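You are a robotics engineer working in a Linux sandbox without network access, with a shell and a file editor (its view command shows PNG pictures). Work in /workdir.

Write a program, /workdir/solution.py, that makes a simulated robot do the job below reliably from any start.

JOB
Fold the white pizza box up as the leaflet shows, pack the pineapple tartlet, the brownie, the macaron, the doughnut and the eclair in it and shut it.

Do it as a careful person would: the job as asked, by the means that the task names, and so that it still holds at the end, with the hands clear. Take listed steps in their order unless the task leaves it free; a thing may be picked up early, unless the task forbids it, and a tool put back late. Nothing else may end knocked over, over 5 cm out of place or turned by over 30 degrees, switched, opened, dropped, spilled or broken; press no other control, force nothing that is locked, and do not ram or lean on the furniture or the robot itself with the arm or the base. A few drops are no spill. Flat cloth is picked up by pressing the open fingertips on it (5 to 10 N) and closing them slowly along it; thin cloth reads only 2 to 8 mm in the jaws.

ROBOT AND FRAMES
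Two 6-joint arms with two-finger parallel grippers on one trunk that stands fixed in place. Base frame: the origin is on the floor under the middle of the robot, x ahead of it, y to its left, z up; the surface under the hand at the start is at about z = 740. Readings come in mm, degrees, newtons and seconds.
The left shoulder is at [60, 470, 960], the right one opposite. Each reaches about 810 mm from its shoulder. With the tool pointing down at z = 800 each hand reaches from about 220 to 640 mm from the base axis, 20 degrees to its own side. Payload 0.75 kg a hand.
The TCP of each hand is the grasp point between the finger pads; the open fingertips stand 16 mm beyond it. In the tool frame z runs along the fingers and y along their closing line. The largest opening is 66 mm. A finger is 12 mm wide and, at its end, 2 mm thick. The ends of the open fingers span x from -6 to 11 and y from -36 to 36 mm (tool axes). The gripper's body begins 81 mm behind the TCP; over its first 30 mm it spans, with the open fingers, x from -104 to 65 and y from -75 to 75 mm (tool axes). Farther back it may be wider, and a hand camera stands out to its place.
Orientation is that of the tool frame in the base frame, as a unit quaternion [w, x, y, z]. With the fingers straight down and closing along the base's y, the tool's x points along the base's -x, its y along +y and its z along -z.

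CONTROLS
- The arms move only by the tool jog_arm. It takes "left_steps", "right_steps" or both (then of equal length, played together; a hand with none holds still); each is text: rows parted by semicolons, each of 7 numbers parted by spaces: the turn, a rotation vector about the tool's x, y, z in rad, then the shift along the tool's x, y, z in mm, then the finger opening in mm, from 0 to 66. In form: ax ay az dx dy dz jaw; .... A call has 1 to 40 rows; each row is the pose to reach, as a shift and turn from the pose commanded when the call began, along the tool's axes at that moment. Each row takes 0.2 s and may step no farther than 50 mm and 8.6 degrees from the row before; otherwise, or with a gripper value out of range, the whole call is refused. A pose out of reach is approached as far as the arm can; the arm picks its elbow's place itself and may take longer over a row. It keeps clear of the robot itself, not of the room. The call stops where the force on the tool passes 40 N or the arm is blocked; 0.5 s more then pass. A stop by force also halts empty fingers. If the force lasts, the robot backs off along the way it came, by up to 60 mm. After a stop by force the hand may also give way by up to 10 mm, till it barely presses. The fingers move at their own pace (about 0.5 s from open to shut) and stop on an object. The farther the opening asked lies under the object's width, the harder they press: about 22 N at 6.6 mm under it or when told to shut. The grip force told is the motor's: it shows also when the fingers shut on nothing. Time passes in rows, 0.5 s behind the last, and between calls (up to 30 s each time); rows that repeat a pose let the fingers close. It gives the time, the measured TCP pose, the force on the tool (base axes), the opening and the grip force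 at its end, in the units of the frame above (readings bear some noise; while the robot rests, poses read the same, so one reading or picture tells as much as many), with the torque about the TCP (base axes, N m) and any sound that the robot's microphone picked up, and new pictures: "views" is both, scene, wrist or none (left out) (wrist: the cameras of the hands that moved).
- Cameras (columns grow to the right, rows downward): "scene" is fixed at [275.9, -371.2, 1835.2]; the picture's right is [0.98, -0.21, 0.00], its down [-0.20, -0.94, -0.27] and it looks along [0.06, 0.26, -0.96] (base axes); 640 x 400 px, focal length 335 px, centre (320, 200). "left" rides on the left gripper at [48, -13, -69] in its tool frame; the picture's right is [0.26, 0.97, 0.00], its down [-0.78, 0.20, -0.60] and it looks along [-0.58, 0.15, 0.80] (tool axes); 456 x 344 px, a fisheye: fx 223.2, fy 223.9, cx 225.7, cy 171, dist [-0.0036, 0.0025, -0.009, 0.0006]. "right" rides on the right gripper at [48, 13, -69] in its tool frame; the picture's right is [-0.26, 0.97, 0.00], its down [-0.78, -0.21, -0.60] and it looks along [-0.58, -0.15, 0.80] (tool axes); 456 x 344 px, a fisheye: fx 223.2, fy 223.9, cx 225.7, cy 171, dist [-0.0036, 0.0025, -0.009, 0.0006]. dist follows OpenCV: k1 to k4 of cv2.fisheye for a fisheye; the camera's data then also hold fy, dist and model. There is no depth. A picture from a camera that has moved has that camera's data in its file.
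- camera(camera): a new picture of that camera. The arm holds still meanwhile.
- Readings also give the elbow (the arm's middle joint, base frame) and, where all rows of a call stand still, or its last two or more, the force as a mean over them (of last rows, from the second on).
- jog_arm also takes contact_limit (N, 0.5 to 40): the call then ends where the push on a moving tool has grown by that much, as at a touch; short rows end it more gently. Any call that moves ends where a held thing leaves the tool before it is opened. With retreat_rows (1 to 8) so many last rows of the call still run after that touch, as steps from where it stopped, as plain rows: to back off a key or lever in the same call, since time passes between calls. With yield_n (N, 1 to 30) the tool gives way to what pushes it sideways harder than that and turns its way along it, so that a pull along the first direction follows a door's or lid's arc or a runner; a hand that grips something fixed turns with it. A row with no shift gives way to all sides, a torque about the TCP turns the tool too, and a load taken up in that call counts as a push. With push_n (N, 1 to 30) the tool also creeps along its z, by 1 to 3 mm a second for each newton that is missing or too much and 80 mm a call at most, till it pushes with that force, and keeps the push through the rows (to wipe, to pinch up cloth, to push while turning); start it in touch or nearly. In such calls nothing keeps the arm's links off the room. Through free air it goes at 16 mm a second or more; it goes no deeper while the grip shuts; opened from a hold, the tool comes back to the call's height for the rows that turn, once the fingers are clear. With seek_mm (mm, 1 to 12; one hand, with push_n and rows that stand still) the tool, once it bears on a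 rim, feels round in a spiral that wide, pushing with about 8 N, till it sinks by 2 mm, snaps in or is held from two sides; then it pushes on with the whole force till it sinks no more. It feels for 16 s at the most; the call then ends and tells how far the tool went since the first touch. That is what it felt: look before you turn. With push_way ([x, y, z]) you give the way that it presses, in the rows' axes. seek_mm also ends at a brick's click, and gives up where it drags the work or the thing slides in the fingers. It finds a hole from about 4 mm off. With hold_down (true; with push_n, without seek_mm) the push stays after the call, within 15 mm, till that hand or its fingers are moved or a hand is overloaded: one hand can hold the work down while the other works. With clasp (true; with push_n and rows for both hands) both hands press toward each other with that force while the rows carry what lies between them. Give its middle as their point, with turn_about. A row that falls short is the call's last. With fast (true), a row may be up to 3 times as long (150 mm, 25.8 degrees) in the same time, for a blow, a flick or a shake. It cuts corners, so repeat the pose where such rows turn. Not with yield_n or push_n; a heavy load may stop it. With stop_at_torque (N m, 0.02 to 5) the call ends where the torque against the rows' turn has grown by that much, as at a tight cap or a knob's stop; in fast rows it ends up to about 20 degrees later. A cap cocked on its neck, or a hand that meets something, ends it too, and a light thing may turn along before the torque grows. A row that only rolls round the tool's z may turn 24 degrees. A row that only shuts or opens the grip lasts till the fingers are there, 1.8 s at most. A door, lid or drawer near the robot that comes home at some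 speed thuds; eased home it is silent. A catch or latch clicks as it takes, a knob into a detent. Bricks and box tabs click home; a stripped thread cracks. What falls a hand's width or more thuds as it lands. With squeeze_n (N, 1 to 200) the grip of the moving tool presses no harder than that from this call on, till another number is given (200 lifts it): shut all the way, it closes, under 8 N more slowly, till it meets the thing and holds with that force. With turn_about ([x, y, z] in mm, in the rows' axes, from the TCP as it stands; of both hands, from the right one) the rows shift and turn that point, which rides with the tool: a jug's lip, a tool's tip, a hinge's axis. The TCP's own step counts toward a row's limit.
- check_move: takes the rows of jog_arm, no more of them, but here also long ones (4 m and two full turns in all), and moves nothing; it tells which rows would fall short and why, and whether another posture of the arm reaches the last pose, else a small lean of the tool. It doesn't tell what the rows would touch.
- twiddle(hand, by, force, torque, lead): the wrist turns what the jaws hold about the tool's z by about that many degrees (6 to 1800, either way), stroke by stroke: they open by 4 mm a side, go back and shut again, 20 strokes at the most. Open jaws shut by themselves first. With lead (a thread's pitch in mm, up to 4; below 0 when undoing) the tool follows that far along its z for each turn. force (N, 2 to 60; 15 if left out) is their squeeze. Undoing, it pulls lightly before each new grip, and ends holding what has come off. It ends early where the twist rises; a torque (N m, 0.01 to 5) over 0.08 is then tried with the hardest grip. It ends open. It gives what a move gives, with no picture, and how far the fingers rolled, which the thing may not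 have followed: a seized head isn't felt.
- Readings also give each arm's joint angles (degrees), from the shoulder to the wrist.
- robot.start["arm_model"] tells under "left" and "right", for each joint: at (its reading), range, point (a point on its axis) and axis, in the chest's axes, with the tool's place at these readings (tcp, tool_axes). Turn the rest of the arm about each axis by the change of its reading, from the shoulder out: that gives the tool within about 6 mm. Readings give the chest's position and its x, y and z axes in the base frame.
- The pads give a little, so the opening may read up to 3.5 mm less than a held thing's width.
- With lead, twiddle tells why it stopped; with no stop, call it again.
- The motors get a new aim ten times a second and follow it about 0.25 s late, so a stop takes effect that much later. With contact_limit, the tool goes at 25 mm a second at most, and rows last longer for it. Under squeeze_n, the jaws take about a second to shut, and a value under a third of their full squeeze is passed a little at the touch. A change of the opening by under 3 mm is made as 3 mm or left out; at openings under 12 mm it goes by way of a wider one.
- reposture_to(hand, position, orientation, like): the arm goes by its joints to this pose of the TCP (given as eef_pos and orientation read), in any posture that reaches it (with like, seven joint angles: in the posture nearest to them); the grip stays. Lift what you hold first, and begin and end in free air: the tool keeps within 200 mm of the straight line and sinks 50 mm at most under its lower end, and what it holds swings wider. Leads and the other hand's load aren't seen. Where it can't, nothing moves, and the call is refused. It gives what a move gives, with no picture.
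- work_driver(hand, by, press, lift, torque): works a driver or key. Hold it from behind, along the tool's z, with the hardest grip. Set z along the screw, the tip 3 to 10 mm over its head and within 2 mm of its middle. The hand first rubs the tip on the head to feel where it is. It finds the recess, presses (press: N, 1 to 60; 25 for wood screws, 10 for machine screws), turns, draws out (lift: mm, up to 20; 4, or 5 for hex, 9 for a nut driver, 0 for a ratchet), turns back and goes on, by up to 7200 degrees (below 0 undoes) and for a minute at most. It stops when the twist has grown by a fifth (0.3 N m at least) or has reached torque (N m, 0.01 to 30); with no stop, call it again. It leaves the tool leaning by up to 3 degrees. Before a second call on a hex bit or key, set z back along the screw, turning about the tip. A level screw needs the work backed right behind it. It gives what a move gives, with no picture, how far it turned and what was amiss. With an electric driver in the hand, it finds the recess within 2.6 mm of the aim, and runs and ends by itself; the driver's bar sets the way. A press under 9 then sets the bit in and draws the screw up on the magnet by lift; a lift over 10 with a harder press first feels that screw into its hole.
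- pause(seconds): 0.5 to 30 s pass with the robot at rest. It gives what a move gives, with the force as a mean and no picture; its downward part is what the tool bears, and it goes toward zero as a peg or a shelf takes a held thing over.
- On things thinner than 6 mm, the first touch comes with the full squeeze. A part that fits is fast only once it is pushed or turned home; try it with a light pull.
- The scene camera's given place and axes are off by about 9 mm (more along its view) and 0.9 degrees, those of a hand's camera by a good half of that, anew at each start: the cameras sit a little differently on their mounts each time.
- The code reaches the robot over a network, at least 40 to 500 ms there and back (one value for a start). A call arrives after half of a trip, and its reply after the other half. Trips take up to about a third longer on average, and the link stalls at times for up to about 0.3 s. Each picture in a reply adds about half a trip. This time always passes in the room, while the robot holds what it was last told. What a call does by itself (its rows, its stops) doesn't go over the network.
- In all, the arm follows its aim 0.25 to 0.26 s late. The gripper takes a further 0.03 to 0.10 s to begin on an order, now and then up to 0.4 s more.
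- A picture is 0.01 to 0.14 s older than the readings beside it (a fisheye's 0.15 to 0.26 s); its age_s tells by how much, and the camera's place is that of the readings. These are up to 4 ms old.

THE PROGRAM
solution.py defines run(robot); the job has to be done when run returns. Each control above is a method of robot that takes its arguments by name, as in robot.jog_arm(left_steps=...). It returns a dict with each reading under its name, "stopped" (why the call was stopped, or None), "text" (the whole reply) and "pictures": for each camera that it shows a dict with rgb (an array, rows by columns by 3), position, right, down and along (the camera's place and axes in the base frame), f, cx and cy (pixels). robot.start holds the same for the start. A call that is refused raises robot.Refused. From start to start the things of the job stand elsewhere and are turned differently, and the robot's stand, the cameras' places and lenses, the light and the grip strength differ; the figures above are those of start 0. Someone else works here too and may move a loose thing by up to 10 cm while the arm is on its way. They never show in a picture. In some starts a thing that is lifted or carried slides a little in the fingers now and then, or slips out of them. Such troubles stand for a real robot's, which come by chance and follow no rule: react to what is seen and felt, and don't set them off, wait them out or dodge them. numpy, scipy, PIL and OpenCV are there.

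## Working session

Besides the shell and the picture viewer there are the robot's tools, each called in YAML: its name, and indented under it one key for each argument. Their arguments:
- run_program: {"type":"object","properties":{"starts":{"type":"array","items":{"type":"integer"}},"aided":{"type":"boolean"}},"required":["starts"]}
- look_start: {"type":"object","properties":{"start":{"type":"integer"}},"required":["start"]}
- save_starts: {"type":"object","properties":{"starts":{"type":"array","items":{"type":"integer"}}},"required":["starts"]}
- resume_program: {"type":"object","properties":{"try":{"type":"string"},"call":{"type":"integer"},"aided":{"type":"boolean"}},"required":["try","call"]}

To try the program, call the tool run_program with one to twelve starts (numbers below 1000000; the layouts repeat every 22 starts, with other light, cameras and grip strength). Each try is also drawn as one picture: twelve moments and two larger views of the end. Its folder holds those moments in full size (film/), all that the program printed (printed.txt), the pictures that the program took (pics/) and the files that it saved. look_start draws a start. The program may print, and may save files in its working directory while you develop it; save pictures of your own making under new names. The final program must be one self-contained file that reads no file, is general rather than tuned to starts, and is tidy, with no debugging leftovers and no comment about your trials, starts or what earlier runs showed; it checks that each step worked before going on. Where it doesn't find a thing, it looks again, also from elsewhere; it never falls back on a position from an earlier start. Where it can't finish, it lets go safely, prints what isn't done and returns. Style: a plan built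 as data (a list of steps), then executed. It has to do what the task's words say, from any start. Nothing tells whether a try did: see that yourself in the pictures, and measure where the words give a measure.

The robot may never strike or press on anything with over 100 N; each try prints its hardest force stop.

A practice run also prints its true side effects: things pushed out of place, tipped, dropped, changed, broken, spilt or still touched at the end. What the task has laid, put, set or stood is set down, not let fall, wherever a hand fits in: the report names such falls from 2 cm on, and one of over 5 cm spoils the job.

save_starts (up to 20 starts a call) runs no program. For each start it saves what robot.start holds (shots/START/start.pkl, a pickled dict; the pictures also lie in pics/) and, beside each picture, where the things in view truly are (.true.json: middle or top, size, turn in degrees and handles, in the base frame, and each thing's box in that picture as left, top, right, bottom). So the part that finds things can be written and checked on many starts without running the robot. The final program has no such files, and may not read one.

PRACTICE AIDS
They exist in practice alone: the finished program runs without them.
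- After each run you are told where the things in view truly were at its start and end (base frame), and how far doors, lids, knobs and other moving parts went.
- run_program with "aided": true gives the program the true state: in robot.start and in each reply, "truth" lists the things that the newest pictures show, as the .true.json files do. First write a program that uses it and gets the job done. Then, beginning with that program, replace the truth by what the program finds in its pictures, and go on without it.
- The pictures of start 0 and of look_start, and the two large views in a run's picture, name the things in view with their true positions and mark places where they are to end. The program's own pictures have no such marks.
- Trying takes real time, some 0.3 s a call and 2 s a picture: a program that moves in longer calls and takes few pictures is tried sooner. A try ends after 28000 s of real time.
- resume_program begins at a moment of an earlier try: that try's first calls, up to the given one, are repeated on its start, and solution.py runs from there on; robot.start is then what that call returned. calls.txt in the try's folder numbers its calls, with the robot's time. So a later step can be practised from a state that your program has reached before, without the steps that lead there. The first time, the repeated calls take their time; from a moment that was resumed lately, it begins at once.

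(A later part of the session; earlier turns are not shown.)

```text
truly, at the start (base frame, mm): white pizza box middle [451.0, -61.0, 741.0], turned 169.0 degrees; pineapple tartlet middle [485.0, 241.0, 756.0], turned 14.0 degrees; white pizza box inside top [451.0, -62.0, 743.0], turned 169.0 degrees; brownie middle [386.0, 216.0, 755.0], turned 26.0 degrees; macaron middle [471.0, 321.0, 756.0], turned 14.0 degrees; doughnut middle [443.0, 395.0, 754.0], turned 14.0 degrees; eclair middle [357.0, 335.0, 755.0], turned 22.0 degrees; white pizza box right side middle [326.0, -36.0, 741.0], turned to 0.0 degrees (shut 90.0, open 0.0); white pizza box right front ear middle [352.0, 94.0, 741.0], turned to -0.0 degrees (shut 90.0, open 0.0); white pizza box front wall middle [477.0, 69.0, 741.0], turned to -0.0 degrees (shut 90.0, open 0.0); white pizza box wall top middle [482.0, 97.0, 741.0], turned to -0.0 degrees (shut 90.0, open 0.0); white pizza box right back ear middle [301.0, -165.0, 741.0], turned to 0.0 degrees (shut 90.0, open 0.0); white pizza box inner wall middle [488.0, 125.0, 741.0], turned to 0.0 degrees (shut 90.0, open 0.0); white pizza box back wall middle [425.0, -190.0, 741.0], turned to -0.0 degrees (shut 90.0, open 0.0); white pizza box left side middle [576.0, -86.0, 741.0], turned to 0.0 degrees (shut 90.0, open 0.0); white pizza box left front ear middle [601.0, 44.0, 741.0], turned to -0.0 degrees (shut 90.0, open 0.0)
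truly, at the end (base frame, mm): white pizza box inside top [410.0, 12.0, 743.0], turned 180.0 degrees; white pizza box wall top middle [411.0, 118.0, 793.0], turned to 84.3 degrees (shut 90.0, open 0.0); white pizza box front wall middle [411.0, 121.0, 767.0], turned to 89.5 degrees (shut 90.0, open 0.0); white pizza box inner wall middle [411.0, 114.0, 768.0], turned to 94.8 degrees (shut 90.0, open 0.0); baking tray middle [417.0, 304.0, 746.0], turned 14.0 degrees; white pizza box back wall middle [410.0, -92.0, 767.0], turned to 90.5 degrees (shut 90.0, open 0.0); white pizza box lid middle [410.0, 10.0, 789.0], turned to 91.4 degrees (shut 90.0, open 0.0); white pizza box right lid wing middle [315.0, 13.0, 769.0], turned to 94.2 degrees (shut 90.0, open 0.0); white pizza box right side middle [309.0, 15.0, 767.0], turned to 91.2 degrees (shut 90.0, open 0.0); white pizza box left side middle [511.0, 13.0, 767.0], turned to 91.2 degrees (shut 90.0, open 0.0); leaflet middle [734.0, 143.0, 873.0], turned -90.0 degrees
truly, parts that move: white pizza box right side turns from 90 (shut) to 0 (open) degrees: 0 at the start, 0 to 157.9 on the way, 91.2 at the end; white pizza box right front ear turns from 90 (shut) to 0 (open) degrees: -0 at the start, -68.2 to 171.7 on the way, 89.6 at the end; white pizza box front wall turns from 90 (shut) to 0 (open) degrees: -0 at the start, -0.2 to 90.1 on the way, 89.5 at the end; white pizza box wall top turns from 90 (shut) to 0 (open) degrees: -0 at the start, -0 to 97.5 on the way, 84.3 at the end; white pizza box right back ear turns from 90 (shut) to 0 (open) degrees: 0 at the start, -68.2 to 170.3 on the way, 90.8 at the end; white pizza box inner wall turns from 90 (shut) to 0 (open) degrees: 0 at the start, 0 to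 99.1 on the way, 94.8 at the end; white pizza box back wall turns from 90 (shut) to 0 (open) degrees: -0 at the start, -0 to 90.5 on the way, 90.5 at the end; white pizza box left side turns from 90 (shut) to 0 (open) degrees: 0 at the start, 0 to 159.7 on the way, 91.2 at the end
The box is folded, packed and shut.

start 82: the program ran to its end; ended at 824 s after 345 calls; force stops 0; side effects: none; picture: runs/095_start82/film.png
truly, at the start (base frame, mm): white pizza box middle [394.0, -139.0, 741.0], turned -179.0 degrees; pineapple tartlet middle [532.0, 347.0, 756.0], turned 90.0 degrees; white pizza box inside top [394.0, -140.0, 743.0], turned -179.0 degrees; brownie middle [531.0, 245.0, 755.0], turned 102.0 degrees; macaron middle [451.0, 353.0, 756.0], turned 90.0 degrees; doughnut middle [372.0, 346.0, 754.0], turned 90.0 degrees; eclair middle [408.0, 247.0, 755.0], turned 98.0 degrees; white pizza box right front ear middle [264.0, -9.0, 741.0], turned to -0.0 degrees (shut 90.0, open 0.0); white pizza box front wall middle [391.0, -6.0, 741.0], turned to -0.0 degrees (shut 90.0, open 0.0); white pizza box wall top middle [390.0, 22.0, 741.0], turned to -0.0 degrees (shut 90.0, open 0.0); white pizza box right side middle [266.0, -141.0, 741.0], turned to -0.0 degrees (shut 90.0, open 0.0); white pizza box inner wall middle [390.0, 51.0, 741.0], turned to 0.0 degrees (shut 90.0, open 0.0); white pizza box left front ear middle [518.0, -4.0, 741.0], turned to -0.0 degrees (shut 90.0, open 0.0); white pizza box right back ear middle [269.0, -273.0, 741.0], turned to 0.0 degrees (shut 90.0, open 0.0); white pizza box left side middle [521.0, -136.0, 741.0], turned to 0.0 degrees (shut 90.0, open 0.0); white pizza box back wall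 middle [396.0, -271.0, 741.0], turned to -0.0 degrees (shut 90.0, open 0.0)
truly, at the end (base frame, mm): white pizza box inside top [418.0, 5.0, 743.0], turned 180.0 degrees; white pizza box wall top middle [418.0, 111.0, 793.0], turned to 81.8 degrees (shut 90.0, open 0.0); white pizza box front wall middle [418.0, 114.0, 767.0], turned to 89.5 degrees (shut 90.0, open 0.0); white pizza box inner wall middle [418.0, 107.0, 768.0], turned to 97.3 degrees (shut 90.0, open 0.0); baking tray middle [453.0, 297.0, 746.0], turned 90.0 degrees; white pizza box back wall middle [418.0, -99.0, 767.0], turned to 90.2 degrees (shut 90.0, open 0.0); white pizza box lid middle [418.0, 2.0, 789.0], turned to 91.7 degrees (shut 90.0, open 0.0); white pizza box right side middle [317.0, 7.0, 767.0], turned to 91.0 degrees (shut 90.0, open 0.0); white pizza box left side middle [520.0, 7.0, 767.0], turned to 89.7 degrees (shut 90.0, open 0.0); leaflet middle [780.0, 78.0, 873.0], turned -71.0 degrees
truly, parts that move: white pizza box right front ear turns from 90 (shut) to 0 (open) degrees: -0 at the start, -63 to 171.8 on the way, 89.6 at the end; white pizza box front wall turns from 90 (shut) to 0 (open) degrees: -0 at the start, -0.2 to 90.2 on the way, 89.5 at the end; white pizza box wall top turns from 90 (shut) to 0 (open) degrees: -0 at the start, -0 to 97 on the way, 81.8 at the end; white pizza box right side turns from 90 (shut) to 0 (open) degrees: -0 at the start, -0 to 156.4 on the way, 91 at the end; white pizza box inner wall turns from 90 (shut) to 0 (open) degrees: 0 at the start, 0 to 101 on the way, 97.3 at the end; white pizza box left front ear turns from 90 (shut) to 0 (open) degrees: -0 at the start, -63.2 to 172 on the way, 89.6 at the end; white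 pizza box right back ear turns from 90 (shut) to 0 (open) degrees: 0 at the start, -62.9 to 170.4 on the way, 89.7 at the end; white pizza box left side turns from 90 (shut) to 0 (open) degrees: 0 at the start, 0 to 156.8 on the way, 89.7 at the end
The box is folded, packed and shut.

start 83: the program ran to its end; ended at 792 s after 330 calls; force stops 0; side effects: none; picture: runs/095_start83/film.png
truly, at the start (base frame, mm): white pizza box middle [406.0, -76.0, 741.0], turned -177.0 degrees; pineapple tartlet middle [446.0, 247.0, 756.0], turned -40.0 degrees; white pizza box inside top [406.0, -78.0, 743.0], turned -177.0 degrees; brownie middle [367.0, 312.0, 755.0], turned -28.0 degrees; macaron middle [502.0, 305.0, 756.0], turned -40.0 degrees; doughnut middle [547.0, 371.0, 754.0], turned -40.0 degrees; eclair middle [447.0, 405.0, 755.0], turned -32.0 degrees; white pizza box right front ear middle [273.0, 50.0, 741.0], turned to -0.0 degrees (shut 90.0, open 0.0); white pizza box right side middle [279.0, -82.0, 741.0], turned to 0.0 degrees (shut 90.0, open 0.0); white pizza box front wall middle [400.0, 56.0, 741.0], turned to -0.0 degrees (shut 90.0, open 0.0); white pizza box wall top middle [399.0, 85.0, 741.0], turned to -0.0 degrees (shut 90.0, open 0.0); white pizza box inner wall middle [398.0, 113.0, 741.0], turned to 0.0 degrees (shut 90.0, open 0.0); white pizza box right back ear middle [285.0, -214.0, 741.0], turned to 0.0 degrees (shut 90.0, open 0.0); white pizza box left front ear middle [527.0, 62.0, 741.0], turned to -0.0 degrees (shut 90.0, open 0.0); baking tray middle [457.0, 339.0, 746.0], turned -40.0 degrees; white pizza box left side middle [533.0, -70.0, 741.0], turned to 0.0 degrees (shut 90.0, open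 0.0)
truly, at the end (base frame, mm): white pizza box wall top middle [418.0, 114.0, 793.0], turned to 81.5 degrees (shut 90.0, open 0.0); white pizza box front wall middle [418.0, 117.0, 767.0], turned to 89.5 degrees (shut 90.0, open 0.0); white pizza box inner wall middle [418.0, 110.0, 768.0], turned to 97.6 degrees (shut 90.0, open 0.0); baking tray middle [457.0, 339.0, 746.0], turned -40.0 degrees; white pizza box back wall middle [411.0, -96.0, 767.0], turned to 90.4 degrees (shut 90.0, open 0.0); white pizza box lid middle [414.0, 6.0, 789.0], turned to 91.4 degrees (shut 90.0, open 0.0); white pizza box right side middle [314.0, 14.0, 767.0], turned to 91.3 degrees (shut 90.0, open 0.0); white pizza box left side middle [515.0, 7.0, 767.0], turned to 91.1 degrees (shut 90.0, open 0.0); leaflet middle [778.0, 174.0, 873.0], turned -83.0 degrees
truly, parts that move: white pizza box right front ear turns from 90 (shut) to 0 (open) degrees: -0 at the start, -76.2 to 171.2 on the way, 89.6 at the end; white pizza box right side turns from 90 (shut) to 0 (open) degrees: 0 at the start, 0 to 160.4 on the way, 91.3 at the end; white pizza box front wall turns from 90 (shut) to 0 (open) degrees: -0 at the start, -0.2 to 90.5 on the way, 89.5 at the end; white pizza box wall top turns from 90 (shut) to 0 (open) degrees: -0 at the start, -0 to 97.6 on the way, 81.5 at the end; white pizza box inner wall turns from 90 (shut) to 0 (open) degrees: 0 at the start, 0 to 99.3 on the way, 97.6 at the end; white pizza box right back ear turns from 90 (shut) to 0 (open) degrees: 0 at the start, -76.1 to 169.4 on the way, 90 at the end; white pizza box left front ear turns from 90 (shut) to 0 (open) degrees: -0 at the start, -73.3 to 170.3 on the way, 89.6 at the end; white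 pizza box left side turns from 90 (shut) to 0 (open) degrees: 0 at the start, 0 to 159.5 on the way, 91.1 at the end
The box is folded, packed and shut.
```

```bash
cd /workdir && cmp solution.py cand_095.py && cp solution.py keep_solution_095.py && rm -rf keep_core_095 && cp -r cand_core_095 keep_core_095; cat /tmp/ver.py; python /tmp/ver.py 095; for s in runs/095_start*; do echo $s $(cat $s/printed.txt | cut -c1-150); done; ls runs/095_start72/film
```

```text
import sys; sys.path.insert(0,'/workdir')
from lab import *
ims=[]
for d in sorted(glob.glob(f'/workdir/runs/{sys.argv[1]}_start*')):
    P=sorted(glob.glob(d+'/pics/*.png'),key=lambda f:(int(os.path.basename(f).split('_')[0]),f)); s=d.split('start')[-1]
    # the last left picture from high above the packed box, and the last scene picture
    best=None
    for f in P:
        if f.endswith('left.png'):
            j=json.load(open(f[:-4]+'.json')); p=j.get('position') or j.get('camera',{}).get('position')
            if 1040<p[2]<1090 and 40<p[1]<110: best=f
    a=png(best or P[-1])[0:200,100:350]; b=png([f for f in P if f.endswith('right.png')][-1])[0:260,65:390]
    ims+=[label(cv2.resize(a,(225,180)),s),cv2.resize(b,(225,180))]
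sheet(ims,6)
runs/095_start72 The box is folded, packed and shut.
runs/095_start73 The box is folded, packed and shut.
runs/095_start74 The box is folded, packed and shut.
runs/095_start75 The box is folded, packed and shut.
runs/095_start76 The box is folded, packed and shut.
runs/095_start77 The box is folded, packed and shut.
runs/095_start78 The box is folded, packed and shut.
runs/095_start79 The box is folded, packed and shut.
runs/095_start80 The box is folded, packed and shut.
runs/095_start81 The box is folded, packed and shut.
runs/095_start82 The box is folded, packed and shut.
runs/095_start83 The box is folded, packed and shut.
00_0s.png
01_31s.png
02_60s.png
03_101s.png
04_157s.png
05_227s.png
06_295s.png
07_412s.png
08_570s.png
09_711s.png
10_792s.png
11_838s.png
```

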